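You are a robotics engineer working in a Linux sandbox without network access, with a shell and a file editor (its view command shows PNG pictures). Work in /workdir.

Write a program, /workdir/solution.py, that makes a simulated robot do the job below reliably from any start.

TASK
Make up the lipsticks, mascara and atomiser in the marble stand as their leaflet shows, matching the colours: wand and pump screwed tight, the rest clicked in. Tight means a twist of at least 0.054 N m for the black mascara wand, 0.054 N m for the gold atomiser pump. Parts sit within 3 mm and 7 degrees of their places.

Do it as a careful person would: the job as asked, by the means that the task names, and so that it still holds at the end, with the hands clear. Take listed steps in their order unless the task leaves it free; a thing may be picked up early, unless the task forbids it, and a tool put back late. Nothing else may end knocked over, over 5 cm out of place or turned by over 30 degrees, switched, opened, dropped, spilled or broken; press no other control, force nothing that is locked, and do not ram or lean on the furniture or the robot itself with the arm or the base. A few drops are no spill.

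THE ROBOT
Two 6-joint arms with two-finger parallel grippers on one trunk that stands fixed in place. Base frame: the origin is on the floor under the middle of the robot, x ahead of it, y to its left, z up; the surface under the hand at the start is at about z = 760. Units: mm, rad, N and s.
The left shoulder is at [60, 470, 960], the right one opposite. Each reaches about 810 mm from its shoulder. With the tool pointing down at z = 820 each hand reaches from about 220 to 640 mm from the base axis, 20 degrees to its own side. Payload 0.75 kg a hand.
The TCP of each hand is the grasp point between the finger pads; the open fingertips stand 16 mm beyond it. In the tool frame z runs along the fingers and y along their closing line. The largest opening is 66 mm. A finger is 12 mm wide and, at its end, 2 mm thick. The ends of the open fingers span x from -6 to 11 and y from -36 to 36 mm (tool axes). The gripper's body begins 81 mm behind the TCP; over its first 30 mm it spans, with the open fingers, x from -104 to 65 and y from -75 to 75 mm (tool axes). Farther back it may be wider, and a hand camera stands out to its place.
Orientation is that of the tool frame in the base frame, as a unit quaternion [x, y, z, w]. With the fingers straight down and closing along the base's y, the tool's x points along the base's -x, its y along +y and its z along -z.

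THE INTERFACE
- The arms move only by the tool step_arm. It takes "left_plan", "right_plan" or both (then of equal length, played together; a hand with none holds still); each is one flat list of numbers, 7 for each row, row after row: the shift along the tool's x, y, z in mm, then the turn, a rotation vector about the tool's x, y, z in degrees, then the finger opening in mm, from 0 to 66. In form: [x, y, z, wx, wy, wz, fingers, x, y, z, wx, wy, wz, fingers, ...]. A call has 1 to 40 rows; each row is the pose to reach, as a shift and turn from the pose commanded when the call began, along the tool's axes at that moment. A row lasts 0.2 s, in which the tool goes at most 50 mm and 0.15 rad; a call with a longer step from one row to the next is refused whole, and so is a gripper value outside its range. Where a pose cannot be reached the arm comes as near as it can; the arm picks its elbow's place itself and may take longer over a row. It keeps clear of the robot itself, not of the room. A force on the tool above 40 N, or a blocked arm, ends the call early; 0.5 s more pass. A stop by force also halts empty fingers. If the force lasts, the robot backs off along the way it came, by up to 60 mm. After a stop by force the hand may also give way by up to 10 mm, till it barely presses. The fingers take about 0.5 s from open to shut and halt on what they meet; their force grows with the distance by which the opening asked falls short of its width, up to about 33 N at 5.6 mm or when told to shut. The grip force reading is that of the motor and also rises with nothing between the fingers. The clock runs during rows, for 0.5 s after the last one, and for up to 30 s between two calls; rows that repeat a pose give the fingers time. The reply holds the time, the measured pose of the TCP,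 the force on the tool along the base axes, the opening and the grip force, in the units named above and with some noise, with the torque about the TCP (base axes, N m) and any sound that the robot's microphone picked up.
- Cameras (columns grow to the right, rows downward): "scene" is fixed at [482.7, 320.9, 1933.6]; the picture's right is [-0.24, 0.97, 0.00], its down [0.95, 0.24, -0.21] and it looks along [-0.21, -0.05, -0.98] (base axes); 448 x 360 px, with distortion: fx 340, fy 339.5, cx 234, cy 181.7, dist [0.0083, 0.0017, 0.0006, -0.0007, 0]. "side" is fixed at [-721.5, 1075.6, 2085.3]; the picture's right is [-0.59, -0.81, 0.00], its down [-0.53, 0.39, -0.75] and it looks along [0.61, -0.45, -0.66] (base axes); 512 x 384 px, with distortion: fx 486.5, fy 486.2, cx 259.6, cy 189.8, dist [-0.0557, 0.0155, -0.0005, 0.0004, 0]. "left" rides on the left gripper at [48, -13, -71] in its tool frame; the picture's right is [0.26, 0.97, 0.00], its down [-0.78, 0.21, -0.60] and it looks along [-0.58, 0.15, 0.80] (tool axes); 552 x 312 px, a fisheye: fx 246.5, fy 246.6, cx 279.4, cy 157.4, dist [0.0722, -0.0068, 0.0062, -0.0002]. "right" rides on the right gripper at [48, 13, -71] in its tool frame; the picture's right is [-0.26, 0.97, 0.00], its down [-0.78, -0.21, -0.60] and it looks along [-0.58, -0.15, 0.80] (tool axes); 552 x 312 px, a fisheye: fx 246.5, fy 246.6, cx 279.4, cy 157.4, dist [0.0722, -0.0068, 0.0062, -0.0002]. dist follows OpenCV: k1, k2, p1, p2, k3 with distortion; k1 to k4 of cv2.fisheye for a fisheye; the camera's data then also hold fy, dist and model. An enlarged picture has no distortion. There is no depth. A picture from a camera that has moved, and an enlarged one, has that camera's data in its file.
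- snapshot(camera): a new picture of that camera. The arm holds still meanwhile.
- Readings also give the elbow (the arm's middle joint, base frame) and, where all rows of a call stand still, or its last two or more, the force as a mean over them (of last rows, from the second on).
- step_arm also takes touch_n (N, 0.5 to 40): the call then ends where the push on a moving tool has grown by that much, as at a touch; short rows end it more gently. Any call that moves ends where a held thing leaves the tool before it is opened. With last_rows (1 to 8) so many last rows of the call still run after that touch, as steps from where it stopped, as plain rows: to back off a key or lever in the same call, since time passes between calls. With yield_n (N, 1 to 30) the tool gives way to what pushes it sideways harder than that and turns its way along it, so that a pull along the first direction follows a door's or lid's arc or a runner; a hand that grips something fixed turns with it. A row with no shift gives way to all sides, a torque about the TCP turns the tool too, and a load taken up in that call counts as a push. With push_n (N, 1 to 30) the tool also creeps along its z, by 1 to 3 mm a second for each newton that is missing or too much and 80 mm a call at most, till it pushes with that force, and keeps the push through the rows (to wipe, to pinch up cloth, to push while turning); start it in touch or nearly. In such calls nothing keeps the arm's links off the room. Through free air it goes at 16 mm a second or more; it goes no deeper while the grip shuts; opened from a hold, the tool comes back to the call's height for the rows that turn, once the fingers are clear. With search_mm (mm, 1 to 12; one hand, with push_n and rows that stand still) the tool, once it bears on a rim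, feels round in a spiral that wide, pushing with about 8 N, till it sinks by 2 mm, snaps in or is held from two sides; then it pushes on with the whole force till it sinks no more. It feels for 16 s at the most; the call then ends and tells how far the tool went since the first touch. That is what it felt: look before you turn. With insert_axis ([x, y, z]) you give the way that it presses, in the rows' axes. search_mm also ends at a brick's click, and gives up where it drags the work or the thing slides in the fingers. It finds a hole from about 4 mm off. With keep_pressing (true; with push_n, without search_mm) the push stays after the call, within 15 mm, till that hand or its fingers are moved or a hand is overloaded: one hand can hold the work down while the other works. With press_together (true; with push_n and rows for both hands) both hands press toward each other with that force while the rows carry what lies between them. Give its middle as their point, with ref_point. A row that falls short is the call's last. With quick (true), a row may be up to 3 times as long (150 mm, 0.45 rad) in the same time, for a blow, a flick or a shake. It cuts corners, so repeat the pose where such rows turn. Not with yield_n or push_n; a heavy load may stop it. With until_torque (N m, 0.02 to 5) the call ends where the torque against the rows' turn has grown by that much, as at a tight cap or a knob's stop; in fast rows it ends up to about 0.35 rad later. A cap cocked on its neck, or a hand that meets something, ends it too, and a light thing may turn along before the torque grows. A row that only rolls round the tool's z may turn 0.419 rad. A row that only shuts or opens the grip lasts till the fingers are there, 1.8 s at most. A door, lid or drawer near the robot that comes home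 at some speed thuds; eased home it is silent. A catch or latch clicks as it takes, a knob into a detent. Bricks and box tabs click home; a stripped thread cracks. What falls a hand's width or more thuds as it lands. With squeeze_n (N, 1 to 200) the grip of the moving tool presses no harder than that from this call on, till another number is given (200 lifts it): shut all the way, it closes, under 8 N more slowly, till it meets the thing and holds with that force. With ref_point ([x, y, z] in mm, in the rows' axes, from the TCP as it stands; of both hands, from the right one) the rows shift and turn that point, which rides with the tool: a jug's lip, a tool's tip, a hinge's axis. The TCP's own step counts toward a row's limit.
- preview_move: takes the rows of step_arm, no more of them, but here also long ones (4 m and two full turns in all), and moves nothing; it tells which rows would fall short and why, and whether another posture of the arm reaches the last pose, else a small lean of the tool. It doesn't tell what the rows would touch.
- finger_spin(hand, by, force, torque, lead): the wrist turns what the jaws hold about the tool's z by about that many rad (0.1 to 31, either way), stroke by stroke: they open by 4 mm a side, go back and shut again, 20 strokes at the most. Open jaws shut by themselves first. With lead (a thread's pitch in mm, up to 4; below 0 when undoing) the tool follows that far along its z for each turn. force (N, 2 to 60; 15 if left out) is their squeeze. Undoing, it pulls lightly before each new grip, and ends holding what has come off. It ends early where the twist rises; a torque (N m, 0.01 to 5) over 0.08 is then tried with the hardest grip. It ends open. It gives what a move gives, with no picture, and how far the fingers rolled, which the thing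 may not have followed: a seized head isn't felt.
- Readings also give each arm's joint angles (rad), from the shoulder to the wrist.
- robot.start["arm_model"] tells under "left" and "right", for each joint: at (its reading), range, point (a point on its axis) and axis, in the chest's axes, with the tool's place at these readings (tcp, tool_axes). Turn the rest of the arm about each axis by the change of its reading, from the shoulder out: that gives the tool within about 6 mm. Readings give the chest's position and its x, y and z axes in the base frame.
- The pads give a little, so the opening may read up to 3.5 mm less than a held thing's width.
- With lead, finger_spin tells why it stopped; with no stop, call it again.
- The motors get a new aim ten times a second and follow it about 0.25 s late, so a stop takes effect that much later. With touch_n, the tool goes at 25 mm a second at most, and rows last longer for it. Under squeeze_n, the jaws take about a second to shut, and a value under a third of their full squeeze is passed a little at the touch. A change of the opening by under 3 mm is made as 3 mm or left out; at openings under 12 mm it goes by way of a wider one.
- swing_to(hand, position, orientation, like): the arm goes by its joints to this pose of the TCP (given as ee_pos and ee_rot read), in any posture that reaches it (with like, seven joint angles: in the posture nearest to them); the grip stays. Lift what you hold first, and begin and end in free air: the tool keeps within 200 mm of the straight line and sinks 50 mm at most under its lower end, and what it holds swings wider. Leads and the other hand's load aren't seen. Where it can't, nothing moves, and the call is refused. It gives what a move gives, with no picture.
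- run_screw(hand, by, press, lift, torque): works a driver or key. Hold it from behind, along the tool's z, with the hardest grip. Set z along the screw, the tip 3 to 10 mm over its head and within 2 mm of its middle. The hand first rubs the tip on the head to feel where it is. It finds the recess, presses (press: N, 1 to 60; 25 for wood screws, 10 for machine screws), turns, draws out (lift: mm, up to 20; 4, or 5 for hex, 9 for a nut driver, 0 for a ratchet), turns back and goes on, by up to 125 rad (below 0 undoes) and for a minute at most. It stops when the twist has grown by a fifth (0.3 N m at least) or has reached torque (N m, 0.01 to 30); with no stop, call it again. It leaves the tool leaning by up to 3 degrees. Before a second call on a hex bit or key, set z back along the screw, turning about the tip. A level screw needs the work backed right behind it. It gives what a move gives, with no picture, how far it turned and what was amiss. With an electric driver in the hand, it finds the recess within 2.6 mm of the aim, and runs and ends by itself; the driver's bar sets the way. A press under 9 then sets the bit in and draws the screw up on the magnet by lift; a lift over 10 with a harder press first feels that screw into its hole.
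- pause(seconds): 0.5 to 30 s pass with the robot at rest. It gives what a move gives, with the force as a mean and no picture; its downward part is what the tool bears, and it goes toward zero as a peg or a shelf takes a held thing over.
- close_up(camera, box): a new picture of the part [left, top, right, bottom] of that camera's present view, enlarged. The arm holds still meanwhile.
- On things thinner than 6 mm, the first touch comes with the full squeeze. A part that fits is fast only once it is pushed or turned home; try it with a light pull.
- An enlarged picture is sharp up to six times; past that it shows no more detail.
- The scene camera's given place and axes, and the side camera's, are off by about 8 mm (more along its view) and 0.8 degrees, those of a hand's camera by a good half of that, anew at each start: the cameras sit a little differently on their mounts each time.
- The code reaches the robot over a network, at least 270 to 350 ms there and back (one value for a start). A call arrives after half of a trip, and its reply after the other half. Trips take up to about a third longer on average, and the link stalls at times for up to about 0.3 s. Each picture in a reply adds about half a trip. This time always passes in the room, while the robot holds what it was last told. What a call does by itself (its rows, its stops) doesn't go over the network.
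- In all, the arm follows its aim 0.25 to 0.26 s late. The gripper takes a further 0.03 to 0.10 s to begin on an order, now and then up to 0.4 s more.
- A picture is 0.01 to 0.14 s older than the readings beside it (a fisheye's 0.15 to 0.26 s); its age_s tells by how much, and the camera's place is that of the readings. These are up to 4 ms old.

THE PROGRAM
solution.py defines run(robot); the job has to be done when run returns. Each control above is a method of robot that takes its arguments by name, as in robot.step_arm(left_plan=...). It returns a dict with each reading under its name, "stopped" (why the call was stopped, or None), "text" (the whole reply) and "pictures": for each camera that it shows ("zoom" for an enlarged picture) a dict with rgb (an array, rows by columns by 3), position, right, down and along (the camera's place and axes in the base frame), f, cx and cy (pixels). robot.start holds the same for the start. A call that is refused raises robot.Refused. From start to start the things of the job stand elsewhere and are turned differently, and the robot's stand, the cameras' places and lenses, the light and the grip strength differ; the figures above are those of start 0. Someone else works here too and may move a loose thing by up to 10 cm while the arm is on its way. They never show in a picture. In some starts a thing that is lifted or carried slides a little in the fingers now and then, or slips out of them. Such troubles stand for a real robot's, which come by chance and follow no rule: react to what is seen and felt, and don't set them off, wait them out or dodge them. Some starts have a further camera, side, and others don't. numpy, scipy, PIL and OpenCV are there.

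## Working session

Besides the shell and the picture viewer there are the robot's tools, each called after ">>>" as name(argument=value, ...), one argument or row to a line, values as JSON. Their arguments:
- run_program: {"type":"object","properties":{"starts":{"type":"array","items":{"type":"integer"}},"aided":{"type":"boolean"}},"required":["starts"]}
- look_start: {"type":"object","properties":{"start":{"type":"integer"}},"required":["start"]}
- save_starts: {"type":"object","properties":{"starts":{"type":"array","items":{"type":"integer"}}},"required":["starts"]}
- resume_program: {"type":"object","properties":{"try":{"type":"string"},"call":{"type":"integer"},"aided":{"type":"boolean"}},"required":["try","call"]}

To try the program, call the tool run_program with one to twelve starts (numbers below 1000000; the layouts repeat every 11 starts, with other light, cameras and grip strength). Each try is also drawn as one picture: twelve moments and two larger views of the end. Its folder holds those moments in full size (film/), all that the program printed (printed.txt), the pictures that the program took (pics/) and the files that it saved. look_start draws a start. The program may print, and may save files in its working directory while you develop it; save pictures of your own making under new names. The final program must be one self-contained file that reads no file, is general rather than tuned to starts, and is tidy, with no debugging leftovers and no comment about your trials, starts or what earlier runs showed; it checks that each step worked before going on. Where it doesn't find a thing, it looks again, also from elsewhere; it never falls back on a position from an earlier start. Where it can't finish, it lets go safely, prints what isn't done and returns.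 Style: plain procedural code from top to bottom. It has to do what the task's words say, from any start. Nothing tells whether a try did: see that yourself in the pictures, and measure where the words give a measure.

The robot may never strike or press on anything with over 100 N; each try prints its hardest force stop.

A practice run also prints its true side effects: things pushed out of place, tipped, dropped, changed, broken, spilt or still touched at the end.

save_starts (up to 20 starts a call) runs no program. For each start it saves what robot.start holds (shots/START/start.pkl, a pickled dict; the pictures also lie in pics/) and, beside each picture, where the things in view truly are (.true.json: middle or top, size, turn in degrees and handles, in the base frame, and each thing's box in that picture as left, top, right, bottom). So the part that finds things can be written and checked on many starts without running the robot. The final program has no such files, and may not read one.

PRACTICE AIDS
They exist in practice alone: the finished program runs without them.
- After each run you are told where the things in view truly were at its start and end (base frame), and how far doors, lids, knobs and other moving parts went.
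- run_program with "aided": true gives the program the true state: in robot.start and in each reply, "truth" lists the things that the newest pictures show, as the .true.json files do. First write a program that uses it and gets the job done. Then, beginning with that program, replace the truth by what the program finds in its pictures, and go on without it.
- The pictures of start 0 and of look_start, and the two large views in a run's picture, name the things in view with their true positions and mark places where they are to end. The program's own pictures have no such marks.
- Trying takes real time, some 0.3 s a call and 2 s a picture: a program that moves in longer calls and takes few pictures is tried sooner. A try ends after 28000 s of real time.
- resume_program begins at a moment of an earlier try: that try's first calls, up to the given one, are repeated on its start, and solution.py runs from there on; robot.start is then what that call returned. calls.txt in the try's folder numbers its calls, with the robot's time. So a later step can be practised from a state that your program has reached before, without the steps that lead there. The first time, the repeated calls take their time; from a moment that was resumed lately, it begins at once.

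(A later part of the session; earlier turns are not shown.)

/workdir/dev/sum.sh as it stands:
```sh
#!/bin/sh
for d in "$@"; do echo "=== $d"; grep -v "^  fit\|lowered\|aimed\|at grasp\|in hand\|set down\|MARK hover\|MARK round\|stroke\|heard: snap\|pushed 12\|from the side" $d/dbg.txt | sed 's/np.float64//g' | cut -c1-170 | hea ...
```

```bash
cd /workdir/runs; for d in 038_*; do cp $d/dbg.txt /workdir/logs/$d.txt; echo "=== $d"; grep "Trouble\|TOPPLE\|found\|pick up\|Not done\|Error\|confirm\|EVENT " $d/dbg.txt | sed 's/np.float64//g' | cut -c1-150 | head -30; done
```

```text
=== 038_start42
TOPPLE {'red case', 'red refill'} {'barrel', 'neck'} ['pump', 'pump']
TOPPLED red case [341.38 105.57 760.  ] 373 True
Trouble: the red case is not where it was
  confirm table 5 [0.7  0.68 0.64 0.46 0.44 0.71 0.67 0.46 0.36 0.66 0.64 0.68 0.67 0.71] [(0.66), (0.77)]
found red case table [347.4  118.17 772.  ] [ 0.35  0.94 -0.  ] [([346.0, 118.0, 772.0], 90)]
Trouble: the red case lies out of reach
  confirm table 5 [0.72 0.7  0.65 0.47 0.43 0.73 0.69 0.53 0.38 0.68 0.66 0.7  0.69 0.72] [(0.68), (0.78)]
found red case table [346.33 118.08 772.  ] [0.34 0.94 0.  ] [([346.0, 118.0, 772.0], 90)]
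Trouble: the red case lies out of reach
  confirm table 5 [0.72 0.69 0.65 0.47 0.45 0.72 0.68 0.46 0.33 0.68 0.65 0.68 0.68 0.72] [(0.67), (0.77)]
found red case table [346.16 118.37 772.  ] [0.34 0.94 0.  ] [([346.0, 118.0, 772.0], 90)]
Trouble: the red case lies out of reach
  confirm table 13 [0.71 0.68 0.65 0.5  0.41 0.71 0.68 0.5  0.31 0.68 0.64 0.68 0.67 0.72] [(0.66), (0.78)]
found red case table [346.03 118.8  772.01] [0.34 0.94 0.  ] [([346.0, 118.0, 772.0], 90)]
Trouble: the red case lies out of reach
  confirm table 1 [0.65 0.72 0.65 0.48 0.45 0.72 0.68 0.43 0.41 0.61 0.65 0.72 0.68 0.72] [(0.68), (0.77)]
found red case table [345.86 118.77 772.01] [0.34 0.94 0.  ] [([346.0, 118.0, 772.0], 90)]
Trouble: the red case lies out of reach
  confirm table 0 [0.72 0.7  0.67 0.5  0.44 0.72 0.68 0.51 0.48 0.67 0.67 0.7  0.68 0.71] [(0.66), (0.77)]
found red case table [345.35 118.84 772.02] [0.34 0.94 0.  ] [([346.0, 118.0, 772.0], 90)]
Trouble: the red case lies out of reach
  confirm table 0 [0.69 0.65 0.65 0.49 0.41 0.68 0.68 0.5  0.3  0.68 0.65 0.65 0.68 0.68] [(0.61), (0.77)]
found red case table [345.52 118.92 772.01] [0.34 0.94 0.  ] [([346.0, 118.0, 772.0], 90)]
Trouble: the red case lies out of reach
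  EVENT shift barrel [-36.14 -60.5    0.  ]
Trouble: the barrel is not where it was
  confirm table 0 [0.71 0.7  0.48 0.47 0.46 0.71 0.46 0.48 0.25 0.48 0.48 0.53 0.5  0.46 0.24] [(0.66), (0.76)]
found barrel table [320.35  61.64 790.01] [-0.01 -0.    1.  ] [([319.0, 59.0, 790.0], 0)]
  EVENT shift neck [-33.45  34.78   0.  ]
Trouble: the neck is not where it was
=== 038_start55
TOPPLE {'flask', 'teal cover'} {'red case', 'purple cover'} ['wand', 'wand']
  EVENT shift red case [ 6.57 53.95  0.  ]
Trouble: the red case is not where it was
  confirm table 1 [0.66 0.67 0.33 0.2  0.31 0.67 0.28 0.21 0.24 0.33 0.38 0.17 0.27 0.27 0.31] [(0.68), (0.66)]
found red case table [341.12  50.08 779.  ] [-0.01 -0.    1.  ] [([339.0, 50.0, 779.0], 0)]
TOPPLED flask [319.94  38.96 760.  ] 3 False
Trouble: the flask is not where it was
  confirm table 16 [0.72 0.75 0.65 0.67 0.75 0.75 0.53 0.67 0.74 0.74 0.67 0.73 0.71 0.69 0.68 0.55 0.78 0.42] [(0.72), (0.83)]
found flask table [314.87  51.69 774.  ] [-0.14  0.99 -0.02] [([314.0, 51.0, 774.0], 90)]
pick up flask left 55.0 -0.82
  EVENT shift purple cover [37.21  5.7   0.  ]
Trouble: the purple cover is not where it was
  confirm table 0 [0.93 0.92 0.48 0.5  0.25 0.91 0.47 0.49 0.46 0.5  0.48 0.27 0.49 0.47 0.39] [(0.9), (0.96)]
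found purple cover table [340.08  50.5  781.43] [-0.01 -0.01  1.  ] [([338.0, 51.0, 782.0], 0)]
Trouble: EVENT stuck wand
Trouble: EVENT stuck wand
pick up wand left 55.0 0.82
TOPPLED teal cover [408.52  46.06 760.  ] 22 False
Trouble: the teal cover is not where it was
  confirm table 0 [0.67 0.6  0.67 0.43 0.38 0.64 0.37 0.58 0.51 0.61 0.66 0.59 0.37 0.59 0.64 0.38] [(0.64), (0.7)]
found teal cover table [410.89  39.39 770.3 ] [-0.95 -0.3   0.01] [([408.0, 40.0, 770.0], 90)]
Trouble: the teal cover lies out of reach
  confirm table 5 [0.63 0.49 0.62 0.37 0.42 0.63 0.43 0.49 0.43 0.49 0.62 0.48 0.22 0.5  0.62 0.41] [(0.6), (0.67)]
found teal cover table [410.37  38.91 770.3 ] [-0.95 -0.3   0.01] [([408.0, 40.0, 770.0], 90)]
Trouble: the teal cover lies out of reach
  confirm table 4 [0.32 0.17 0.25 0.23 0.66 0.24 0.11 0.19 0.26 0.26 0.15 0.18 0.25 0.55 0.26 0.1  0.17 0.22] [(0.69), (0.64)]
found teal cover table [427.64 117.12 804.3 ] [-0.15 -0.99 -0.  ] [([408.0, 40.0, 770.0], 90)]
Trouble: the teal cover lies out of reach
  confirm table 14 [0.64 0.53 0.64 0.39 0.37 0.65 0.4  0.52 0.5  0.52 0.64 0.53 0.38 0.53 0.66 0.43] [(0.65), (0.67)]
found teal cover table [409.43  39.13 770.29] [-0.96 -0.29  0.01] [([408.0, 40.0, 770.0], 90)]
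=== 038_start56
TOPPLE {'red refill', 'red case'} {'barrel', 'neck'} ['purple refill', 'purple refill']
TOPPLED red case [367.2   91.44 760.  ] 26 False
Trouble: the red case is not where it was
  confirm table 5 [0.58 0.5  0.61 0.55 0.39 0.61 0.41 0.54 0.51 0.56 0.47 0.54 0.61 0.53 0.61 0.26] [(0.51), (0.72)]
found red case table [370.41 111.41 771.99] [-0.74  0.68  0.01] [([359.0, 113.0, 772.0], 88)]
pick up red case left 90.0 1.0
pick up red case left 90.0 -1.0
Trouble: the red case is not where it was
  confirm table 5 [0.56 0.58 0.49 0.69 0.54 0.76 0.57 0.68 0.49 0.56 0.47 0.75 0.39 0.69 0.55 0.72] [(0.78), (0.75)]
found red case table [338.99  49.09 772.02] [1.   0.06 0.02] [([331.0, 51.0, 772.0], 88)]
pick up red case left 60.0 -0.87
  EVENT shift barrel [-62.13  75.82   0.  ]
Trouble: the barrel is not where it was
  confirm table 1 [0.7  0.76 0.45 0.44 0.26 0.74 0.29 0.48 0.38 0.45 0.44 0.29 0.24 0.44 0.41] [(0.76), (0.76)]
found barrel table [341.71  48.62 790.01] [-0.01 -0.01  1.  ] [([333.0, 49.0, 790.0], 0)]
TOPPLED red refill [302.37  62.51 760.  ] 7 False
Trouble: the red refill is not where it was
  confirm table 0 [0.6  0.59 0.33 0.51 0.36 0.58 0.58 0.49 0.54 0.49 0.49 0.38 0.45 0.41 0.39 0.44] [(0.62), (0.57)]
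found red refill table [304.85  64.23 767.91] [0.84 0.54 0.01] [([297.0, 66.0, 768.0], 90)]
pick up red refill left 50.0 0.77
Trouble: EVENT stuck purple refill
Trouble: EVENT stuck purple refill
  EVENT shift neck [23.46 49.25  0.  ]
Trouble: the neck is not where it was
  confirm table 1 [0.62 0.63 0.25 0.2  0.2  0.32 0.32 0.39 0.14 0.19 0.22 0.21 0.18 0.37 0.3  0.1 ] [(0.67), (0.59)]
found neck table [341.23  49.7  770.  ] [0. 0. 1.] [([333.0, 51.0, 770.0], 0)]
=== 038_start57
TOPPLE {'purple cover', 'barrel'} {'teal cover', 'flask'} ['pump', 'pump']
TOPPLED barrel [303.8   -1.69 760.  ] 2 False
Trouble: the barrel is not where it was
  confirm table 0 [0.86 0.85 0.75 0.53 0.84 0.75 0.82 0.38 0.82 0.8  0.75 0.85 0.52 0.75 0.82 0.75 0.32 0.75] [(0.89), (0.84)]
found barrel table [315.67   1.26 769.8 ] [0.33 0.94 0.03] [([311.0, 3.0, 770.0], 90)]
pick up barrel left 55.0 -0.82
  EVENT shift flask [-41.16   1.45   0.  ]
Trouble: the flask is not where it was
  confirm table 0 [0.74 0.68 0.33 0.39 0.33 0.7  0.36 0.36 0.38 0.28 0.26 0.22 0.3  0.22 0.37] [(0.79), (0.69)]
found flask table [329.73  49.95 790.96] [-0.01  0.    1.  ] [([325.0, 51.0, 791.0], 0)]
TOPPLED purple cover [395.01 107.33 760.  ] 1 False
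Trouble: the purple cover is not where it was
  confirm table 0 [0.78 0.69 0.78 0.39 0.76 0.77 0.69 0.31 0.43 0.7  0.78 0.69 0.69 0.7  0.76] [(0.8), (0.75)]
found purple cover table [392.91 110.93 771.29] [-1.    0.02 -0.  ] [([387.0, 114.0, 771.0], 89)]
pick up purple cover left 45.0 0.71
Trouble: EVENT stuck pump
Trouble: EVENT stuck pump
pick up pump right 65.0 -0.91
  EVENT shift teal cover [22.15 65.65  0.  ]
Trouble: the teal cover is not where it was
  confirm table 1 [0.77 0.82 0.39 0.44 0.5  0.79 0.41 0.46 0.46 0.45 0.41 0.41 0.46 0.42 0.37] [(0.79), (0.84)]
found teal cover table [329.91  49.85 771.  ] [-0.01 -0.    1.  ] [([326.0, 52.0, 771.0], 0)]
=== 038_start58
TOPPLE {'neck', 'flask'} {'red case', 'red refill'} ['red cover', 'red cover']
  EVENT shift red case [-32.75  82.96   0.  ]
Trouble: the red case is not where it was
  confirm table 0 [0.71 0.7  0.3  0.37 0.35 0.7  0.32 0.3  0.29 0.29 0.28 0.32 0.39 0.37 0.39] [(0.74), (0.67)]
found red case table [331.91  49.58 778.99] [-0.01  0.    1.  ] [([334.0, 52.0, 779.0], 0)]
TOPPLED flask [355.93  70.05 760.  ] 128 True
Trouble: the flask is not where it was
  confirm table 9 [0.72 0.74 0.7  0.72 0.61 0.73 0.73 0.38 0.6  0.75 0.7  0.72 0.69 0.73 0.7  0.69 0.73] [(0.74), (0.76)]
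found flask table [349.58  69.73 773.94] [-0.96  0.28  0.02] [([352.0, 73.0, 774.0], 90)]
pick up flask left 50.0 0.77
  EVENT shift red refill [-47.4   53.43   0.  ]
Trouble: the red refill is not where it was
  confirm table 5 [0.6  0.6  0.39 0.38 0.31 0.63 0.36 0.32 0.4  0.41 0.32 0.41 0.44 0.32 0.37] [(0.58), (0.68)]
found red refill table [331.16  52.33 790.01] [-0.   -0.01  1.  ] [([333.0, 54.0, 790.0], 0)]
Trouble: EVENT stuck red cover
Trouble: EVENT stuck red cover
TOPPLED neck [302.47   5.63 760.  ] 209 False
Trouble: the neck is not where it was
  confirm table 16 [0.68 0.68 0.53 0.53 0.48 0.68 0.47 0.52 0.53 0.49 0.43 0.68 0.48 0.4  0.43 0.39 0.7  0.49] [(0.75), (0.64)]
found neck table [293.31  12.5  767.42] [-0.37  0.93 -0.  ] [([297.0, 16.0, 767.0], 90)]
pick up neck right 90.0 -1.0
Trouble: the neck is not where it was
  confirm table 11 [0.69 0.69 0.59 0.49 0.51 0.67 0.38 0.55 0.47 0.47 0.5  0.7  0.41 0.44 0.56 0.7  0.44] [(0.68), (0.72)]
found neck table [309.56 -55.34 767.42] [-0.28  0.96 -0.  ] [([314.0, -52.0, 767.0], 90)]
pick up neck right 90.0 -1.0
pick up neck right 55.0 -0.82
=== 038_start59
TOPPLE {'teal cover', 'red refill'} {'purple cover', 'barrel'} ['', '']
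  EVENT shift barrel [-19.33  18.51   0.  ]
Trouble: the barrel is not where it was
  confirm table 0 [0.76 0.74 0.45 0.43 0.38 0.74 0.24 0.19 0.37 0.43 0.47 0.29 0.2  0.25 0.42] [(0.76), (0.76)]
found barrel table [300.56  71.37 789.99] [-0.01 -0.01  1.  ] [([299.0, 71.0, 790.0], 0)]
TOPPLED red refill [277.46  15.33 760.  ] 164 True
Trouble: the red refill is not where it was
  confirm table 6 [0.62 0.66 0.29 0.31 0.63 0.64 0.68 0.5  0.63 0.44 0.38 0.47 0.39 0.35 0.41 0.3 ] [(0.66), (0.69)]
found red refill table [277.49  16.24 767.86] [0.75 0.66 0.01] [([277.0, 19.0, 768.0], 90)]
pick up red refill left 100.0 0.98
pick up red refill left 60.0 -0.87
  EVENT shift purple cover [-19.67 -19.97   0.  ]
Trouble: the purple cover is not where it was
  confirm table 1 [0.92 0.96 0.47 0.5  0.29 0.94 0.44 0.47 0.42 0.49 0.45 0.28 0.47 0.44 0.54] [(0.95), (0.96)]
found purple cover table [301.69  70.79 781.43] [-0.   -0.01  1.  ] [([301.0, 71.0, 782.0], 0)]
TOPPLED teal cover [351.71  32.71 760.  ] 437 True
Trouble: the teal cover is not where it was
  confirm table 0 [0.71 0.71 0.44 0.5  0.49 0.71 0.39 0.3  0.21 0.5  0.44 0.34 0.46 0.21 0.3 ] [(0.76), (0.67)]
found teal cover table [324.76  36.99 771.02] [-0. -0.  1.] [([324.0, 38.0, 771.0], 180)]
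Trouble: the teal cover does not go in
Trouble: the teal cover does not go in
Trouble: the teal cover does not go in
Trouble: the teal cover does not go in
Trouble: the teal cover does not go in
Trouble: the teal cover does not go in
Trouble: the teal cover does not go in
Not done: teal cover
=== 038_start60
TOPPLE {'red case', 'purple cover'} {'neck', 'flask'} ['wand', 'wand']
TOPPLED red case [391.96 120.4  760.  ] 239 True
Trouble: the red case is not where it was
  confirm table 11 [0.71 0.74 0.71 0.46 0.41 0.7  0.74 0.45 0.54 0.69 0.71 0.75 0.75 0.71 0.47] [(0.72), (0.78)]
found red case table [397.98 138.29 772.  ] [ 0.26  0.96 -0.02] [([399.0, 137.0, 772.0], 88)]
Trouble: the red case lies out of reach
  confirm table 10 [0.74 0.7  0.76 0.49 0.64 0.76 0.7  0.56 0.54 0.65 0.76 0.71 0.47 0.69 0.76 0.61] [(0.78), (0.74)]
found red case table [397.94 135.29 772.01] [0.26 0.97 0.02] [([399.0, 137.0, 772.0], 88)]
Trouble: the red case lies out of reach
  confirm table 2 [0.69 0.7  0.76 0.53 0.65 0.76 0.7  0.55 0.55 0.64 0.76 0.7  0.7  0.71 0.76] [(0.78), (0.74)]
found red case table [398.54 134.79 772.02] [0.26 0.97 0.02] [([399.0, 137.0, 772.0], 88)]
Trouble: the red case lies out of reach
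  confirm table 5 [0.7  0.7  0.76 0.57 0.64 0.76 0.48 0.57 0.69 0.64 0.75 0.69 0.69 0.68 0.42 0.76] [(0.77), (0.76)]
found red case table [398.33 134.6  772.  ] [0.26 0.97 0.02] [([399.0, 137.0, 772.0], 88)]
Trouble: the red case lies out of reach
  confirm table 10 [0.7  0.69 0.74 0.52 0.63 0.74 0.69 0.54 0.52 0.67 0.75 0.7  0.69 0.69 0.74] [(0.76), (0.74)]
found red case table [398.04 134.76 772.02] [0.26 0.97 0.02] [([399.0, 137.0, 772.0], 88)]
Trouble: the red case lies out of reach
  confirm table 11 [0.52 0.58 0.5  0.55 0.28 0.26 0.41 0.31 0.22 0.55 0.49 0.59 0.54 0.19 0.56 0.27] [(0.5), (0.68)]
found red case table [396.57 136.38 772.  ] [0.27 0.96 0.03] [([399.0, 137.0, 772.0], 88)]
Trouble: the red case lies out of reach
  confirm table 2 [0.7  0.7  0.76 0.52 0.64 0.76 0.7  0.56 0.57 0.67 0.76 0.7  0.66 0.7  0.76 0.58] [(0.77), (0.75)]
found red case table [398.48 134.86 771.97] [0.26 0.97 0.02] [([399.0, 137.0, 772.0], 88)]
Trouble: the red case lies out of reach
  EVENT shift flask [-36.71  88.88   0.  ]
Trouble: the flask is not where it was
  confirm table 1 [0.75 0.75 0.4  0.42 0.41 0.75 0.3  0.44 0.47 0.4  0.32 0.33 0.29 0.41 0.33] [(0.82), (0.69)]
found flask table [341.3   53.96 790.99] [-0.01 -0.    1.  ] [([342.0, 54.0, 791.0], 0)]
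Trouble: the purple refill does not go in
Trouble: the purple refill does not go in
=== 038_start61
TOPPLE {'neck', 'barrel'} {'teal cover', 'red refill'} ['purple refill', 'purple refill']
TOPPLED barrel [354.49  73.49 760.  ] 143 True
Trouble: the left hand missed the barrel
  confirm table 3 [0.87 0.89 0.85 0.89 0.85 0.46 0.89 0.87 0.89 0.89 0.86 0.89 0.86 0.89 0.86 0.89 0.87] [(0.92), (0.87)]
found barrel table [346.69  71.92 769.85] [-0.99 -0.11  0.  ] [([345.0, 71.0, 770.0], 90)]
pick up barrel left 50.0 0.77
  EVENT shift red refill [-21.44 -11.1    0.  ]
Trouble: EVENT stuck purple refill
Trouble: EVENT stuck purple refill
TOPPLED neck [378.74 119.14 760.  ] 203 False
Trouble: the neck is not where it was
  confirm table 9 [0.59 0.6  0.58 0.43 0.43 0.59 0.59 0.34 0.44 0.62 0.55 0.53 0.41 0.48 0.54 0.48 0.39] [(0.64), (0.61)]
found neck table [365.17 104.79 767.37] [0.81 0.59 0.  ] [([369.0, 108.0, 767.0], 90)]
pick up neck left 90.0 1.0
pick up neck right 55.0 -0.82
Trouble: the neck is not where it was
  confirm table 12 [0.69 0.69 0.57 0.52 0.46 0.69 0.48 0.33 0.56 0.56 0.56 0.58 0.72 0.41 0.55 0.44 0.27 0.69] [(0.68), (0.77)]
found neck table [343.14  64.79 767.4 ] [-0.94 -0.34  0.  ] [([340.0, 64.0, 767.0], 90)]
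pick up neck left 40.0 0.64
  EVENT shift teal cover [58.97 47.69  0.  ]
Trouble: the teal cover is not where it was
  confirm table 4 [0.34 0.52 0.5  0.5  0.57 0.25 0.22 0.44 0.27 0.34 0.5  0.5  0.2  0.21 0.27] [(0.61), (0.52)]
found teal cover table [482.1  104.3  804.31] [ 0.3   0.95 -0.  ] [([307.0, 58.0, 771.0], 0)]
Trouble: the teal cover lies out of reach
  confirm table 5 [0.83 0.83 0.56 0.57 0.57 0.84 0.45 0.51 0.55 0.56 0.57 0.5  0.5  0.48 0.52] [(0.86), (0.83)]
found teal cover table [309.36  58.67 771.  ] [-0.01 -0.    1.  ] [([307.0, 58.0, 771.0], 0)]
=== 038_start62
TOPPLE {'teal cover', 'flask'} {'purple cover', 'red case'} ['pump', 'pump']
  EVENT shift red case [-17.4   70.27   0.  ]
Trouble: the red case is not where it was
  confirm table 0 [0.66 0.65 0.44 0.29 0.37 0.65 0.25 0.39 0.32 0.27 0.27 0.22 0.33 0.4  0.24] [(0.68), (0.64)]
found red case table [299.72  71.34 779.  ] [-0.01  0.    1.  ] [([296.0, 70.0, 779.0], 0)]
TOPPLED flask [293.19  92.34 760.  ] 2 False
Trouble: the flask is not where it was
  confirm table 0 [0.79 0.71 0.77 0.45 0.67 0.78 0.67 0.75 0.71 0.67 0.67 0.54 0.27 0.72 0.68 0.71 0.67 0.5 ] [(0.84), (0.73)]
found flask table [257.36 121.45 773.94] [0.34 0.94 0.01] [([255.0, 122.0, 774.0], 90)]
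pick up flask left 55.0 -0.82
  EVENT shift purple cover [-9.29 -8.04  0.  ]
Trouble: EVENT stuck pump
Trouble: EVENT stuck pump
pick up pump left 55.0 0.82
Trouble: the pump is not where it was
  confirm table 1 [0.65 0.72 0.37 0.4  0.65 0.71 0.63 0.7  0.23 0.32 0.21 0.15 0.14 0.17 0.27 0.22 0.24 0.2 ] [(0.81), (0.63)]
found pump table [340.22  72.07 770.41] [-0.81 -0.59  0.  ] [([338.0, 71.0, 770.0], 90)]
pick up pump left 55.0 0.82
Trouble: the pump is not where it was
  confirm table 5 [0.7  0.7  0.65 0.71 0.31 0.71 0.65 0.71 0.2  0.31 0.36 0.23 0.22 0.2  0.25 0.17 0.27 0.17] [(0.79), (0.64)]
found pump table [340.32  72.12 770.41] [-0.81 -0.59  0.  ] [([338.0, 71.0, 770.0], 90)]
pick up pump left 55.0 0.82
TOPPLED teal cover [315.03  77.96 760.  ] 146 False
Trouble: the teal cover is not where it was
  confirm table 0 [0.78 0.67 0.75 0.46 0.73 0.75 0.46 0.67 0.4  0.69 0.73 0.67 0.64 0.67 0.75 0.39] [(0.73), (0.83)]
found teal cover table [303.66  61.54 770.28] [-0.93  0.37 -0.  ] [([299.0, 62.0, 770.0], 88)]
pick up teal cover left 90.0 -1.0
pick up teal cover right 55.0 -0.82
=== 038_start63
TOPPLE {'red refill', 'red case'} {'neck', 'barrel'} ['red cover', 'red cover']
TOPPLED red case [278.94  36.19 760.  ] 3 False
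Trouble: the red case is not where it was
  confirm table 2 [0.63 0.63 0.64 0.36 0.53 0.63 0.6  0.51 0.49 0.59 0.52 0.59 0.52 0.47 0.6  0.63] [(0.54), (0.74)]
found red case table [302.87  31.98 772.01] [0.83 0.55 0.  ] [([302.0, 37.0, 772.0], 90)]
pick up red case left 90.0 1.0
pick up red case left 60.0 -0.87
  EVENT shift barrel [70.72 37.81  0.  ]
Trouble: the barrel is not where it was
  confirm table 0 [0.17 0.16] [(0.11), (0.23)]
  confirm table 0 [0.76 0.76 0.36 0.35 0.39 0.74 0.24 0.19 0.57 0.39 0.38 0.37 0.19 0.26 0.52] [(0.72), (0.8)]
found barrel table [301.76  61.24 790.01] [-0.   -0.01  1.  ] [([301.0, 64.0, 790.0], 0)]
TOPPLED red refill [279.96  25.71 760.  ] 105 True
Trouble: the red refill is not where it was
  confirm table 6 [0.26 0.33 0.22 0.19 0.18 0.33 0.35 0.21 0.35 0.19 0.2  0.28 0.12 0.29 0.2  0.25] [(0.22), (0.48)]
  confirm table 1 [0.67 0.72 0.32 0.5  0.62 0.72 0.52 0.6  0.36 0.46 0.41 0.43 0.56 0.45 0.56 0.48 0.34] [(0.71), (0.72)]
found red refill table [305.16  17.3  767.89] [0.39 0.92 0.01] [([305.0, 22.0, 768.0], 90)]
Trouble: the red refill lies out of reach
  confirm table 0 [0.7  0.67 0.57 0.54 0.29 0.65 0.54 0.34 0.34 0.41 0.42 0.57 0.35 0.38 0.48 0.4  0.45] [(0.71), (0.69)]
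found red refill table [305.07  17.98 771.24] [0.37 0.92 0.12] [([305.0, 22.0, 768.0], 90)]
Trouble: the red refill lies out of reach
  confirm table 0 [0.67 0.66 0.28 0.54 0.5  0.65 0.54 0.38 0.33 0.4  0.38 0.47 0.35 0.37 0.44 0.31 0.38] [(0.64), (0.7)]
found red refill table [305.04  17.84 771.28] [0.36 0.92 0.12] [([305.0, 22.0, 768.0], 90)]
Trouble: the red refill lies out of reach
  confirm table 5 [0.68 0.69 0.57 0.3  0.54 0.7  0.54 0.3  0.36 0.41 0.43 0.49 0.46 0.38 0.51 0.36 0.37] [(0.72), (0.67)]
found red refill table [304.78  16.61 767.89] [0.38 0.92 0.01] [([305.0, 22.0, 768.0], 90)]
Trouble: the red refill lies out of reach
  confirm table 1 [0.67 0.72 0.35 0.56 0.3  0.71 0.54 0.31 0.52 0.36 0.45 0.52 0.44 0.49 0.33 0.46] [(0.71), (0.72)]
found red refill table [304.56  16.63 767.89] [0.38 0.92 0.01] [([305.0, 22.0, 768.0], 90)]
Trouble: the red refill lies out of reach
=== 038_start64
TOPPLE {'purple cover', 'barrel'} {'flask', 'teal cover'} ['', '']
TOPPLED barrel [331.45 137.19 760.  ] 127 False
Trouble: the barrel is not where it was
  confirm table 11 [0.81 0.83 0.27 0.85 0.87 0.83 0.87 0.85 0.5  0.82 0.87 0.88 0.83 0.87 0.83 0.5  0.84] [(0.85), (0.91)]
found barrel table [348.07 136.26 769.84] [ 0.38 -0.92 -0.01] [([346.0, 135.0, 770.0], 90)]
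pick up barrel left 110.0 0.94
pick up barrel left 60.0 -0.87
  EVENT shift flask [-34.72 -10.34   0.  ]
Trouble: the flask is not where it was
  confirm table 0 [0.68 0.65 0.32 0.29 0.35 0.66 0.38 0.29 0.34 0.17 0.42 0.26 0.21 0.3  0.37] [(0.68), (0.67)]
found flask table [320.87  49.15 790.98] [-0.01 -0.    1.  ] [([318.0, 47.0, 791.0], 0)]
Trouble: the purple cover is not where it was
  confirm table 0 [0.91 0.91 0.41 0.47 0.35 0.91 0.39 0.4  0.41 0.44 0.41 0.28 0.43 0.39 0.32] [(0.95), (0.87)]
found purple cover table [271.42 127.6  781.44] [-0.01 -0.    1.  ] [([269.0, 126.0, 782.0], 0)]
TOPPLED purple cover [300.    78.29 760.  ] 523 True
Trouble: the purple cover is not where it was
  confirm table 1 [0.73 0.81 0.7  0.37 0.71 0.7  0.78 0.42 0.34 0.8  0.7  0.81 0.81 0.79 0.71 0.81] [(0.74), (0.89)]
found purple cover table [307.33  84.88 771.31] [0.99 0.11 0.01] [([304.0, 83.0, 771.0], 89)]
pick up purple cover left 65.0 -0.91
Trouble: the neck does not go in
Trouble: the neck does not go in
Trouble: the neck does not go in
Trouble: the neck does not go in
Trouble: the neck does not go in
Trouble: the neck does not go in
Trouble: the neck does not go in
Trouble: the neck does not go in
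  EVENT shift teal cover [-11.98 -83.02   0.  ]
Trouble: the teal cover is not where it was
  confirm table 1 [0.83 0.84 0.39 0.45 0.38 0.83 0.35 0.44 0.39 0.44 0.4  0.32 0.44 0.34 0.31] [(0.79), (0.89)]
=== 038_start65
TOPPLE {'neck', 'flask'} {'red case', 'red refill'} ['wand', 'wand']
  EVENT shift red case [12.29 93.95  0.  ]
Trouble: the red case is not where it was
  confirm table 0 [0.7  0.69 0.39 0.31 0.44 0.68 0.37 0.42 0.44 0.42 0.43 0.39 0.52 0.4  0.48] [(0.73), (0.66)]
found red case table [336.31  50.53 779.  ] [-0. -0.  1.] [([340.0, 53.0, 779.0], 0)]
TOPPLED flask [281.81  16.56 760.  ] 208 True
Trouble: the flask is not where it was
  confirm table 1 [0.67 0.73 0.71 0.67 0.66 0.71 0.44 0.59 0.57 0.7  0.62 0.61 0.7  0.7  0.64 0.71 0.69] [(0.69), (0.77)]
found flask table [304.93  22.66 773.98] [0.96 0.3  0.01] [([309.0, 25.0, 774.0], 90)]
pick up flask left 100.0 -0.98
pick up flask left 90.0 1.0
pick up flask left 65.0 -0.91
  EVENT shift red refill [12.59  6.86  0.  ]
Trouble: the red refill does not go in
Trouble: the red refill is not in its seat
  confirm table 2 [0.45 0.43 0.73 0.36 0.48 0.34 0.35 0.26 0.43 0.43 0.51 0.57 0.4  0.32 0.33 0.48] [(0.76), (0.71)]
found red refill table [396.42 260.17 767.92] [ 1.   -0.06 -0.  ] [([395.0, 270.0, 787.0], 42)]
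pick up red refill left 110.0 -0.94
Trouble: stopped in row 4 (left hand): the force on the tool passed its limit at 43 N (the readings are from after the stop); the commanded pose is no
  confirm table 4 [0.7  0.43 0.51 0.55 0.77 0.54 0.37 0.32 0.55 0.47 0.45 0.54 0.46 0.51 0.3  0.34 0.5 ] [(0.76), (0.78)]
found red refill table [397.36 269.43 767.91] [ 1.   -0.07 -0.  ] [([395.0, 270.0, 787.0], 42)]
pick up red refill left 110.0 -0.94
Trouble: stopped in row 5 (left hand): the force on the tool passed its limit at 40 N (the readings are from after the stop); the commanded pose is no
  confirm table 0 [0.7  0.42 0.53 0.52 0.7  0.59 0.34 0.35 0.35 0.46 0.49 0.38 0.5  0.5  0.36 0.27 0.32] [(0.8), (0.6)]
found red refill table [403.32 264.15 767.92] [ 0.98 -0.19  0.  ] [([395.0, 270.0, 787.0], 42)]
pick up red refill left 100.0 0.98
pick up red refill left 65.0 -0.91
TOPPLED neck [373.   21.9 760. ] 489 True
Trouble: the neck is not where it was
  confirm table 2 [0.27 0.34 0.36 0.3  0.35 0.36 0.23 0.31 0.31 0.33 0.31 0.32 0.28 0.32 0.24 0.3  0.24] [(0.48), (0.25)]
```

```bash
cd /workdir/runs; n=$(grep -n "MARK done purple cover" 038_start64/dbg.txt | cut -d: -f1); sed -n "$n,+130p" 038_start64/dbg.txt | sed 's/np.float64//g' | cut -c1-190
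```

```text
== MARK done purple cover True call 687 [ 4.  12.5  8.6  0.4  1.4  3.1] [ 3.5 13.2  8.3  0.9  2.   4.6]
  fit 500 #690 right z1.0 neck(14) all 0.79 own 0.75 B 0.93 S 0.80 moved [-0.51 -1.41  0.28] [-0.05  0.04  0.1 ]
  fit 501 #692 right z1.0 neck(14) all 0.78 own 0.83 B 0.92 S 0.00 moved [-0.26 -0.07  0.6 ] [0.09 0.05 0.06]
  fit 502 #694 right z1.0 neck(14) all 0.72 own 0.78 B 0.84 S 0.00 moved [-0.27 -0.15  0.1 ] [0.03 0.   0.1 ]
at grasp [ 0.05 -1.1  -0.06 -0.01  0.   -0.  ]
  fit 503 #703 right z1.5 neck(1) all 0.48 own 0.48 B -1.00 S -1.00 moved [-0.59 -0.11  0.22] [-1.02  0.32  0.02]
in hand [ 7.16 -0.35 25.47] 13.6
  fit 504 #706 right z1.5 neck(1) all 0.51 own 0.51 B -1.00 S -1.00 moved [-0.21 -0.19  0.3 ] [-0.32 -0.41  0.  ]
  fit 505 #707 right z1.0 neck(14) all 0.53 own 0.45 B 0.94 S 0.65 moved [-0.   -0.03  0.01] [0.02 0.01 0.  ]
set down [ 1.71 -1.4  -0.58 -0.    0.   -0.01]
  fit 506 #712 right z1.0 barrel(13) all 0.58 own 0.53 B 0.97 S 0.68 moved [-0.19 -0.31 -0.13] [-0.    0.03  0.01]
  fit 507 #712 right z1.0 neck(1) all 0.67 own 0.67 B -1.00 S -1.00 moved [-0.06 -0.05 -0.01] [-0.  0. -0.]
  fit 508 #715 left z1.0 barrel(13) all 0.75 own 0.17 B 0.85 S 0.92 moved [ 0.42 -0.4   0.28] [-0.03 -0.01 -0.04]
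  fit 509 #715 left z1.0 neck(1) all 0.65 own 0.65 B -1.00 S -1.00 moved [ 0.45 -0.06 -0.02] [ 0.   -0.    0.06]
  fit 510 #717 left z1.0 barrel(13) all 0.68 own 0.00 B 0.98 S 0.83 moved [-0.33 -0.29  0.58] [-0.05  0.05  0.01]
  fit 511 #717 left z1.0 neck(1) all 0.62 own 0.62 B -1.00 S -1.00 moved [ 0.38 -0.   -0.01] [0.   0.   0.14]
  fit 512 #719 left z1.0 barrel(13) all 0.75 own 0.00 B 1.00 S 0.82 moved [-0.16 -0.28  0.17] [-0.06  0.04  0.01]
  fit 513 #719 left z1.0 neck(1) all 0.61 own 0.61 B -1.00 S -1.00 moved [-0.38  0.04 -0.01] [-0.   -0.    0.01]
at grasp [-0.15  0.24 -0.72  0.    0.    0.  ]
  fit 514 #726 left z1.5 neck(1) all 0.53 own 0.53 B -1.00 S -1.00 moved [ 0.11 -0.19 -0.2 ] [-0.89  0.58  0.01]
in hand [ 2.4   0.21 27.56] 13.6
  fit 515 #728 left z1.5 neck(1) all 0.45 own 0.45 B -1.00 S -1.00 moved [-0.03  0.01 -0.14] [-0.19  0.54  0.01]
  fit 516 #729 left z1.0 neck(14) all 0.66 own 0.43 B 0.98 S 0.80 moved [ 0.01  0.01 -0.06] [0.02 0.02 0.  ]
  fit 517 #731 left z1.0 neck(14) all 0.60 own 0.34 B 0.97 S 0.72 moved [ 0.02  0.   -0.05] [-0.02 -0.    0.  ]
== MARK hover neck call 731
  fit 518 #733 left z1.5 neck(14) all 0.64 own 0.55 B 0.00 S 0.69 moved [-0.06 -0.05  0.05] [-0.07  0.29  0.  ]
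  aimed neck [-0.92 -0.15 62.19] 0.2
  lowered [-0.75  0.61 61.34]
  fit 519 #741 left z1.5 neck(14) all 0.57 own 0.57 B 0.00 S 0.68 moved [-0.06 -0.01  0.  ] [-0.04  0.23  0.  ]
  aimed neck [ 1.67  0.71 63.41] 0.1
  lowered [ 1.72  1.07 61.42]
  fit 520 #749 left z1.5 neck(14) all 0.57 own 0.40 B 0.00 S 0.72 moved [-0.14  0.01  0.05] [-0.02  0.31  0.  ]
  aimed neck [-0.26 -0.04 62.82] 0.3
  lowered [-0.29  0.86 61.43]
  fit 521 #753 left z1.5 neck(14) all 0.57 own 0.42 B 0.00 S 0.71 moved [-0.11 -0.01  0.02] [-0.06  0.4   0.  ]
  aimed neck [-0.68  0.44 61.58] 0.1
  lowered [-0.24  1.31 61.51]
  fit 522 #758 left z1.5 neck(14) all 0.59 own 0.49 B 0.00 S 0.79 moved [-0.1  -0.01 -0.03] [-0.07  0.48  0.  ]
  aimed neck [ 0.62 -0.44 62.12] 0.4
  lowered [ 1.32  0.5  61.84]
  fit 523 #763 left z1.5 neck(14) all 0.62 own 0.50 B 0.00 S 0.82 moved [-0.09 -0.03 -0.03] [-0.06  0.34  0.  ]
  aimed neck [ 0.19 -0.3  62.35] 0.2
  lowered [-0.38  1.34 61.27]
  fit 524 #768 left z1.5 neck(14) all 0.62 own 0.44 B 0.00 S 0.79 moved [-0.37 -0.03 -0.44] [0.02 0.46 0.  ]
  aimed neck [ 0.53 -1.13 62.71] 0.2
  lowered [ 1.31 -0.18 60.8 ]
  fit 525 #776 left z1.5 neck(14) all 0.66 own 0.49 B 0.00 S 0.82 moved [-0.12 -0.07 -0.1 ] [0.   0.52 0.  ]
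  aimed neck [ 0.54 -0.58 62.87] 0.2
  lowered [ 1.37  1.05 60.53]
  fit 526 #782 left z1.5 neck(14) all 0.61 own 0.42 B 0.00 S 0.81 moved [-0.1  -0.02 -0.03] [ 0.06  0.45 -0.  ]
  aimed neck [-0.06 -1.02 63.87] 0.2
  lowered [ 0.72  1.34 60.76]
  fit 527 #786 left z1.5 neck(14) all 0.64 own 0.45 B 0.00 S 0.80 moved [-0.   -0.01 -0.05] [ 0.05  0.18 -0.  ]
  aimed neck [-0.61  0.91 63.81] 0.2
  lowered [-0.33  2.35 60.52]
Trouble: the neck does not go in
== MARK mishap neck call 788
  fit 528 #795 right z1.0 pump(4) all 0.78 own 0.73 B 0.97 S -1.00 moved [ 1.31  0.05 -0.81] [-0.11 -0.1   0.12]
  fit 529 #797 right z1.0 barrel(9) all 0.64 own 0.46 B -1.00 S 0.80 moved [-0.6   1.06 -0.07] [ 0.03  0.02 -0.2 ]
  fit 530 #800 left z1.5 neck(1) all 0.43 own 0.43 B -1.00 S -1.00 moved [-0.35 -0.02  0.86] [-0.18  1.56  0.02]
  fit 531 #801 left z1.0 neck(14) all 0.66 own 0.38 B 0.98 S 0.82 moved [ 0.01  0.01 -0.06] [0.03 0.07 0.  ]
  fit 532 #803 left z1.0 neck(14) all 0.63 own 0.29 B 0.97 S 0.79 moved [ 0.03  0.02 -0.07] [0.06 0.04 0.  ]
== MARK hover neck call 803
  fit 533 #805 left z1.5 neck(14) all 0.61 own 0.42 B 0.00 S 0.83 moved [-0.17 -0.04  0.04] [-0.11  0.43  0.  ]
  aimed neck [ 0.08 -0.42 63.04] 0.4
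  lowered [ 0.56  2.15 61.16]
  fit 534 #810 left z1.5 neck(14) all 0.65 own 0.47 B 0.00 S 0.85 moved [-0.41 -0.01 -0.48] [-0.02  0.65 -0.  ]
  aimed neck [-0.    0.63 63.47] 0.1
  lowered [ 0.53  2.17 60.85]
  fit 535 #818 left z1.5 neck(14) all 0.67 own 0.52 B 0.00 S 0.83 moved [ 0.07  0.04 -0.23] [ 0.07  0.25 -0.  ]
  aimed neck [-0.69  0.32 63.6 ] 0.1
  lowered [ 0.13  2.19 60.46]
  fit 536 #823 left z1.5 neck(14) all 0.62 own 0.50 B 0.00 S 0.78 moved [-0.12  0.02 -0.05] [0.01 0.63 0.  ]
  aimed neck [-0.62  1.29 62.84] 0.1
  lowered [-0.26  2.43 60.45]
  fit 537 #828 left z1.5 neck(14) all 0.65 own 0.56 B 0.00 S 0.77 moved [-0.03  0.01 -0.02] [-0.01  0.27 -0.  ]
  aimed neck [ 0.53  0.11 62.27] 0.3
  lowered [ 0.81  2.09 60.7 ]
  fit 538 #833 left z1.5 neck(14) all 0.64 own 0.58 B 0.00 S 0.84 moved [-0.01 -0.   -0.01] [-0.02  0.11 -0.  ]
  aimed neck [ 0.46 -0.76 63.41] 0.2
  lowered [ 0.54  1.41 60.47]
  fit 539 #839 left z1.5 neck(14) all 0.62 own 0.56 B 0.00 S 0.81 moved [-0.04  0.03  0.01] [ 0.03  0.13 -0.  ]
  aimed neck [ 0.57 -1.47 63.33] 0.2
  lowered [ 0.21  0.09 60.46]
  fit 540 #844 left z1.5 neck(14) all 0.62 own 0.60 B 0.00 S 0.71 moved [-0.01 -0.01 -0.01] [ 0.01  0.1  -0.  ]
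  aimed neck [ 1.07 -1.25 62.58] 0.2
  lowered [ 1.25  0.24 60.42]
  fit 541 #848 left z1.5 neck(14) all 0.61 own 0.58 B 0.00 S 0.69 moved [-0.03 -0.01  0.02] [-0.    0.08 -0.  ]
  aimed neck [ 0.18 -0.13 62.68] 0.1
  lowered [ 0.64  1.62 60.61]
  fit 542 #856 left z1.5 neck(14) all 0.63 own 0.58 B 0.00 S 0.77 moved [-0.06  0.03  0.03] [ 0.03  0.11 -0.  ]
  aimed neck [-0.47  0.84 62.19] 0.2
  lowered [-0.2   2.34 60.51]
Trouble: the neck does not go in
== MARK mishap neck call 859
  fit 543 #866 right z1.0 pump(4) all 0.81 own 0.69 B 0.98 S -1.00 moved [ 0.19 -0.66 -0.45] [-0.07 -0.02 -0.08]
  fit 544 #868 right z1.0 barrel(9) all 0.62 own 0.47 B -1.00 S 0.79 moved [-0.79  0.51  0.28] [ 0.03  0.08 -0.12]
  fit 545 #871 left z1.5 neck(1) all 0.44 own 0.44 B -1.00 S -1.00 moved [ 0.12 -0.03  0.  ] [ 0.33 -0.13 -0.01]
  fit 546 #872 left z1.0 neck(14) all 0.77 own 0.51 B 0.86 S 0.88 moved [ 0.02 -0.02 -0.02] [-0.08  0.    0.  ]
set down [ 0.96 -0.52  0.62 -0.01  0.    0.  ]
  fit 547 #877 left z1.0 barrel(13) all 0.79 own 0.43 B 0.91 S 0.84 moved [ 0.29 -0.3  -0.08] [-0.03  0.05 -0.09]
  fit 548 #877 left z1.0 neck(1) all 0.67 own 0.67 B -1.00 S -1.00 moved [0.01 0.01 0.01] [-0.    0.01 -0.01]
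  fit 549 #879 left z1.0 barrel(13) all 0.71 own 0.25 B 0.86 S 0.89 moved [ 0.86 -0.24  0.04] [-0.03 -0.08 -0.02]
  fit 550 #879 left z1.0 neck(1) all 0.78 own 0.78 B -1.00 S -1.00 moved [-0.16  0.29 -0.03] [0.   0.   0.06]
  fit 551 #881 left z1.0 barrel(13) all 0.67 own 0.00 B 0.98 S 0.79 moved [-0.3  -0.24  0.41] [-0.03  0.01  0.04]
  fit 552 #881 left z1.0 neck(1) all 0.68 own 0.68 B -1.00 S -1.00 moved [ 0.33  0.19 -0.  ] [-0.    0.   -0.13]
  fit 553 #883 left z1.0 barrel(13) all 0.71 own 0.00 B 1.00 S 0.84 moved [-0.18 -0.2   0.28] [-0.02  0.02  0.03]
  fit 554 #883 left z1.0 neck(1) all 0.55 own 0.55 B -1.00 S -1.00 moved [-0.07 -0.16  0.  ] [-0.   -0.    0.21]
at grasp [-0.42 -0.59  0.37  0.   -0.   -0.  ]
  fit 555 #888 left z1.5 neck(1) all 0.62 own 0.62 B -1.00 S -1.00 moved [-0.68  1.15 -0.52] [ 0.22 -0.32 -0.01]
in hand [ 2.17  0.2  26.69] 13.1
  fit 556 #890 left z1.5 neck(1) all 0.34 own 0.34 B -1.00 S -1.00 moved [-0.11 -0.14  0.46] [-0.3   1.39 -0.  ]
  fit 557 #891 left z1.0 neck(14) all 0.64 own 0.38 B 0.98 S 0.79 moved [-0.04  0.01 -0.05] [ 0.05  0.13 -0.  ]
  fit 558 #893 left z1.0 neck(14) all 0.64 own 0.34 B 0.97 S 0.85 moved [-0.07  0.03 -0.02] [ 0.05  0.2  -0.  ]
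== MARK hover neck call 893
  fit 559 #895 left z1.5 neck(14) all 0.60 own 0.39 B 0.00 S 0.77 moved [-0.12 -0.01 -0.05] [-0.01  0.49  0.  ]
  aimed neck [-0.64 -0.07 62.65] 0.3
  lowered [-0.85  1.49 61.03]
  fit 560 #899 left z1.5 neck(14) all 0.64 own 0.51 B 0.00 S 0.76 moved [-0.46  0.04 -0.19] [-0.04  0.2   0.  ]
  aimed neck [ 0.4  -0.38 63.49] 0.0
  lowered [ 0.36  0.87 60.86]
  fit 561 #904 left z1.5 neck(14) all 0.63 own 0.56 B 0.00 S 0.77 moved [-0.04  0.03 -0.04] [-0.02  0.1   0.  ]
  aimed neck [-0.63 -0.44 63.02] 0.4
  lowered [-0.79  1.56 60.87]
  fit 562 #909 left z1.5 neck(14) all 0.65 own 0.49 B 0.00 S 0.85 moved [-0.15  0.01  0.04] [-0.05  0.36  0.  ]
  aimed neck [-0.21  0.65 61.57] 0.0
  lowered [-0.41  1.7  61.06]
  fit 563 #913 left z1.5 neck(14) all 0.62 own 0.51 B 0.00 S 0.79 moved [-0.02 -0.02 -0.01] [-0.05  0.12  0.  ]
  aimed neck [ 0.4  -0.58 63.23] 0.3
  lowered [ 0.56  0.32 60.82]
  fit 564 #919 left z1.5 neck(14) all 0.65 own 0.49 B 0.00 S 0.79 moved [ 0.01 -0.   -0.01] [-0.07  0.04  0.  ]
```

```bash
cd /workdir/runs; grep "Trouble\|TOPPLE\|found\|pick up\|Not done\|Error\|EVENT \|MARK done" 038_start60/dbg.txt | sed 's/np.float64//g' | cut -c1-150 | tail -n +18 | head -60; grep "Trouble\|TOPPLE\|found\|pick up\|Not done\|Error\|EVENT \|MARK done" 038_start65/dbg.txt | sed 's/np.float64//g' | cut -c1-150 | tail -n +20 | head -40
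```

```text
== MARK done red case False call 235 [ 3.3 10.5  7.   1.5  1.5  3.1] [ 3.6 12.3  6.7  0.6  2.   3.6]
== MARK done purple case True call 289 [ 3.4 11.3  6.8  1.5  1.3  3.1] [ 3.6 12.9  7.4  0.4  2.   3.6]
== MARK done barrel True call 350 [ 3.4 12.5  7.4  1.5  1.1  3.1] [ 3.7 13.1  7.9  0.4  1.7  3.4]
  EVENT shift flask [-36.71  88.88   0.  ]
Trouble: the flask is not where it was
found flask table [341.3   53.96 790.99] [-0.01 -0.    1.  ] [([342.0, 54.0, 791.0], 0)]
== MARK done flask True call 421 [ 3.4 12.8  6.9  1.5  1.7  4.2] [ 3.7 13.2  6.8  0.4  1.7  3.4]
Trouble: the purple refill does not go in
Trouble: the purple refill does not go in
Trouble: the purple refill is not where it was
found purple refill table [344.83  41.78 767.91] [ 0.51 -0.86  0.01] [([347.0, 42.0, 768.0], 90)]
pick up purple refill left 90.0 -1.0
pick up purple refill right 65.0 -0.91
== MARK done purple refill True call 706 [ 4.  14.2  4.   1.5  0.8  3.8] [ 3.6 12.7  5.6  0.4  1.6  3.2]
TOPPLED purple cover [278.06  48.21 760.  ] 85 False
Trouble: the purple cover is not where it was
found purple cover table [473.92 183.53 805.32] [-0.08 -1.    0.01] [([227.0, 60.0, 771.0], 89)]
Trouble: the purple cover lies out of reach
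found purple cover table [470.98 183.89 805.3 ] [ 0.93 -0.38  0.  ] [([227.0, 60.0, 771.0], 89)]
pick up purple cover left 90.0 -1.0
Trouble: the left hand missed the purple cover
found purple cover table [469.88 181.45 811.78] [ 0.91 -0.4   0.07] [([227.0, 60.0, 771.0], 89)]
pick up purple cover left 100.0 -0.98
Trouble: the purple cover is not where it was
found purple cover table [470.76 183.75 805.3 ] [ 0.93 -0.36  0.  ] [([227.0, 60.0, 771.0], 89)]
pick up purple cover left 90.0 1.0
Trouble: the left hand cannot reach [462. 197. 859.]
found purple cover table [470.61 183.89 805.3 ] [ 0.93 -0.38  0.  ] [([227.0, 60.0, 771.0], 89)]
pick up purple cover left 90.0 -1.0
Trouble: the left hand missed the purple cover
found purple cover table [468.94 180.62 805.3 ] [ 0.91 -0.41  0.  ] [([227.0, 60.0, 771.0], 89)]
pick up purple cover left 90.0 -1.0
Trouble: the left hand missed the purple cover
found purple cover table [470.62 183.69 805.3 ] [ 0.93 -0.36  0.  ] [([227.0, 60.0, 771.0], 89)]
pick up purple cover left 90.0 1.0
Trouble: the purple cover is not where it was
== MARK done purple cover False call 968 [ 5.1 11.9  7.   1.7  2.   3.4] [ 3.7 12.2  6.8  0.4  2.   3.2]
  EVENT shift neck [-75.69  55.2    0.  ]
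Trouble: the neck is not where it was
found neck table [340.55  42.52 770.  ] [0. 0. 1.] [([341.0, 42.0, 770.0], 0)]
== MARK done neck True call 1073 [ 5.2 12.   7.3  1.7  1.9  3. ] [ 3.7 12.8  7.5  1.   1.6  3.2]
Trouble: EVENT stuck wand
Trouble: EVENT stuck wand
pick up wand left 55.0 0.82
== MARK done wand True call 1252 [ 5.  13.2  7.1  2.   0.8  3.8] [ 3.7 12.8  7.5  1.   1.6  3.2]
== MARK done pump True call 1380 [ 5.1 13.4  6.5  2.   0.4  2.1] [ 3.7 13.6  8.1  1.   1.9  3.5]
== MARK done teal cover True call 1437 [ 5.1 14.2  6.5  2.   0.8  2.1] [ 3.7 13.6  8.3  1.6  2.   3.9]
Not done: red case, red refill, red cover, purple cover
Trouble: stopped in row 4 (left hand): the force on the tool passed its limit at 43 N (the readings are from after the stop); the commanded pose is no
found red refill table [397.36 269.43 767.91] [ 1.   -0.07 -0.  ] [([395.0, 270.0, 787.0], 42)]
pick up red refill left 110.0 -0.94
Trouble: stopped in row 5 (left hand): the force on the tool passed its limit at 40 N (the readings are from after the stop); the commanded pose is no
found red refill table [403.32 264.15 767.92] [ 0.98 -0.19  0.  ] [([395.0, 270.0, 787.0], 42)]
pick up red refill left 100.0 0.98
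pick up red refill left 65.0 -0.91
== MARK done red refill True call 676 [ 5.2 12.8  6.1  0.4  0.4  3.8] [ 3.4 15.   6.   1.4  0.4  4.4]
== MARK done purple refill True call 732 [ 5.4 13.1  6.6  0.4  0.8  3.8] [ 3.4 15.2  6.4  1.6  0.4  4.6]
== MARK done red cover True call 790 [ 5.4 12.6  7.1  0.4  1.4  3.8] [ 3.2 15.   7.4  1.5  1.   4.6]
== MARK done purple cover True call 849 [ 5.4 12.7  6.3  0.4  0.8  3.8] [ 3.1 14.8  8.1  1.9  1.5  4.5]
TOPPLED neck [373.   21.9 760. ] 489 True
Trouble: the neck is not where it was
found neck table [362.96  42.77 767.4 ] [-0.85 -0.52  0.  ] [([367.0, 44.0, 767.0], 90)]
pick up neck left 90.0 1.0
pick up neck right 55.0 -0.82
== MARK done neck True call 1016 [ 5.2 13.5  7.   0.5  0.8  3.5] [ 3.1 14.8  7.   1.9  0.9  3. ]
Trouble: EVENT stuck wand
Trouble: EVENT stuck wand
pick up wand left 65.0 0.91
== MARK done wand True call 1200 [ 5.3 13.4  7.1  1.4  0.7  4.7] [ 3.1 14.8  7.   1.9  0.9  3. ]
== MARK done pump True call 1318 [ 5.2 13.6  7.4  1.4  0.6  4.7] [ 3.1 14.2  8.   0.4  0.5  1.7]
== MARK done teal cover True call 1371 [ 5.2 13.3  7.1  1.4  0.7  4.7] [ 3.2 13.9  7.7  0.4  1.   1.7]
```

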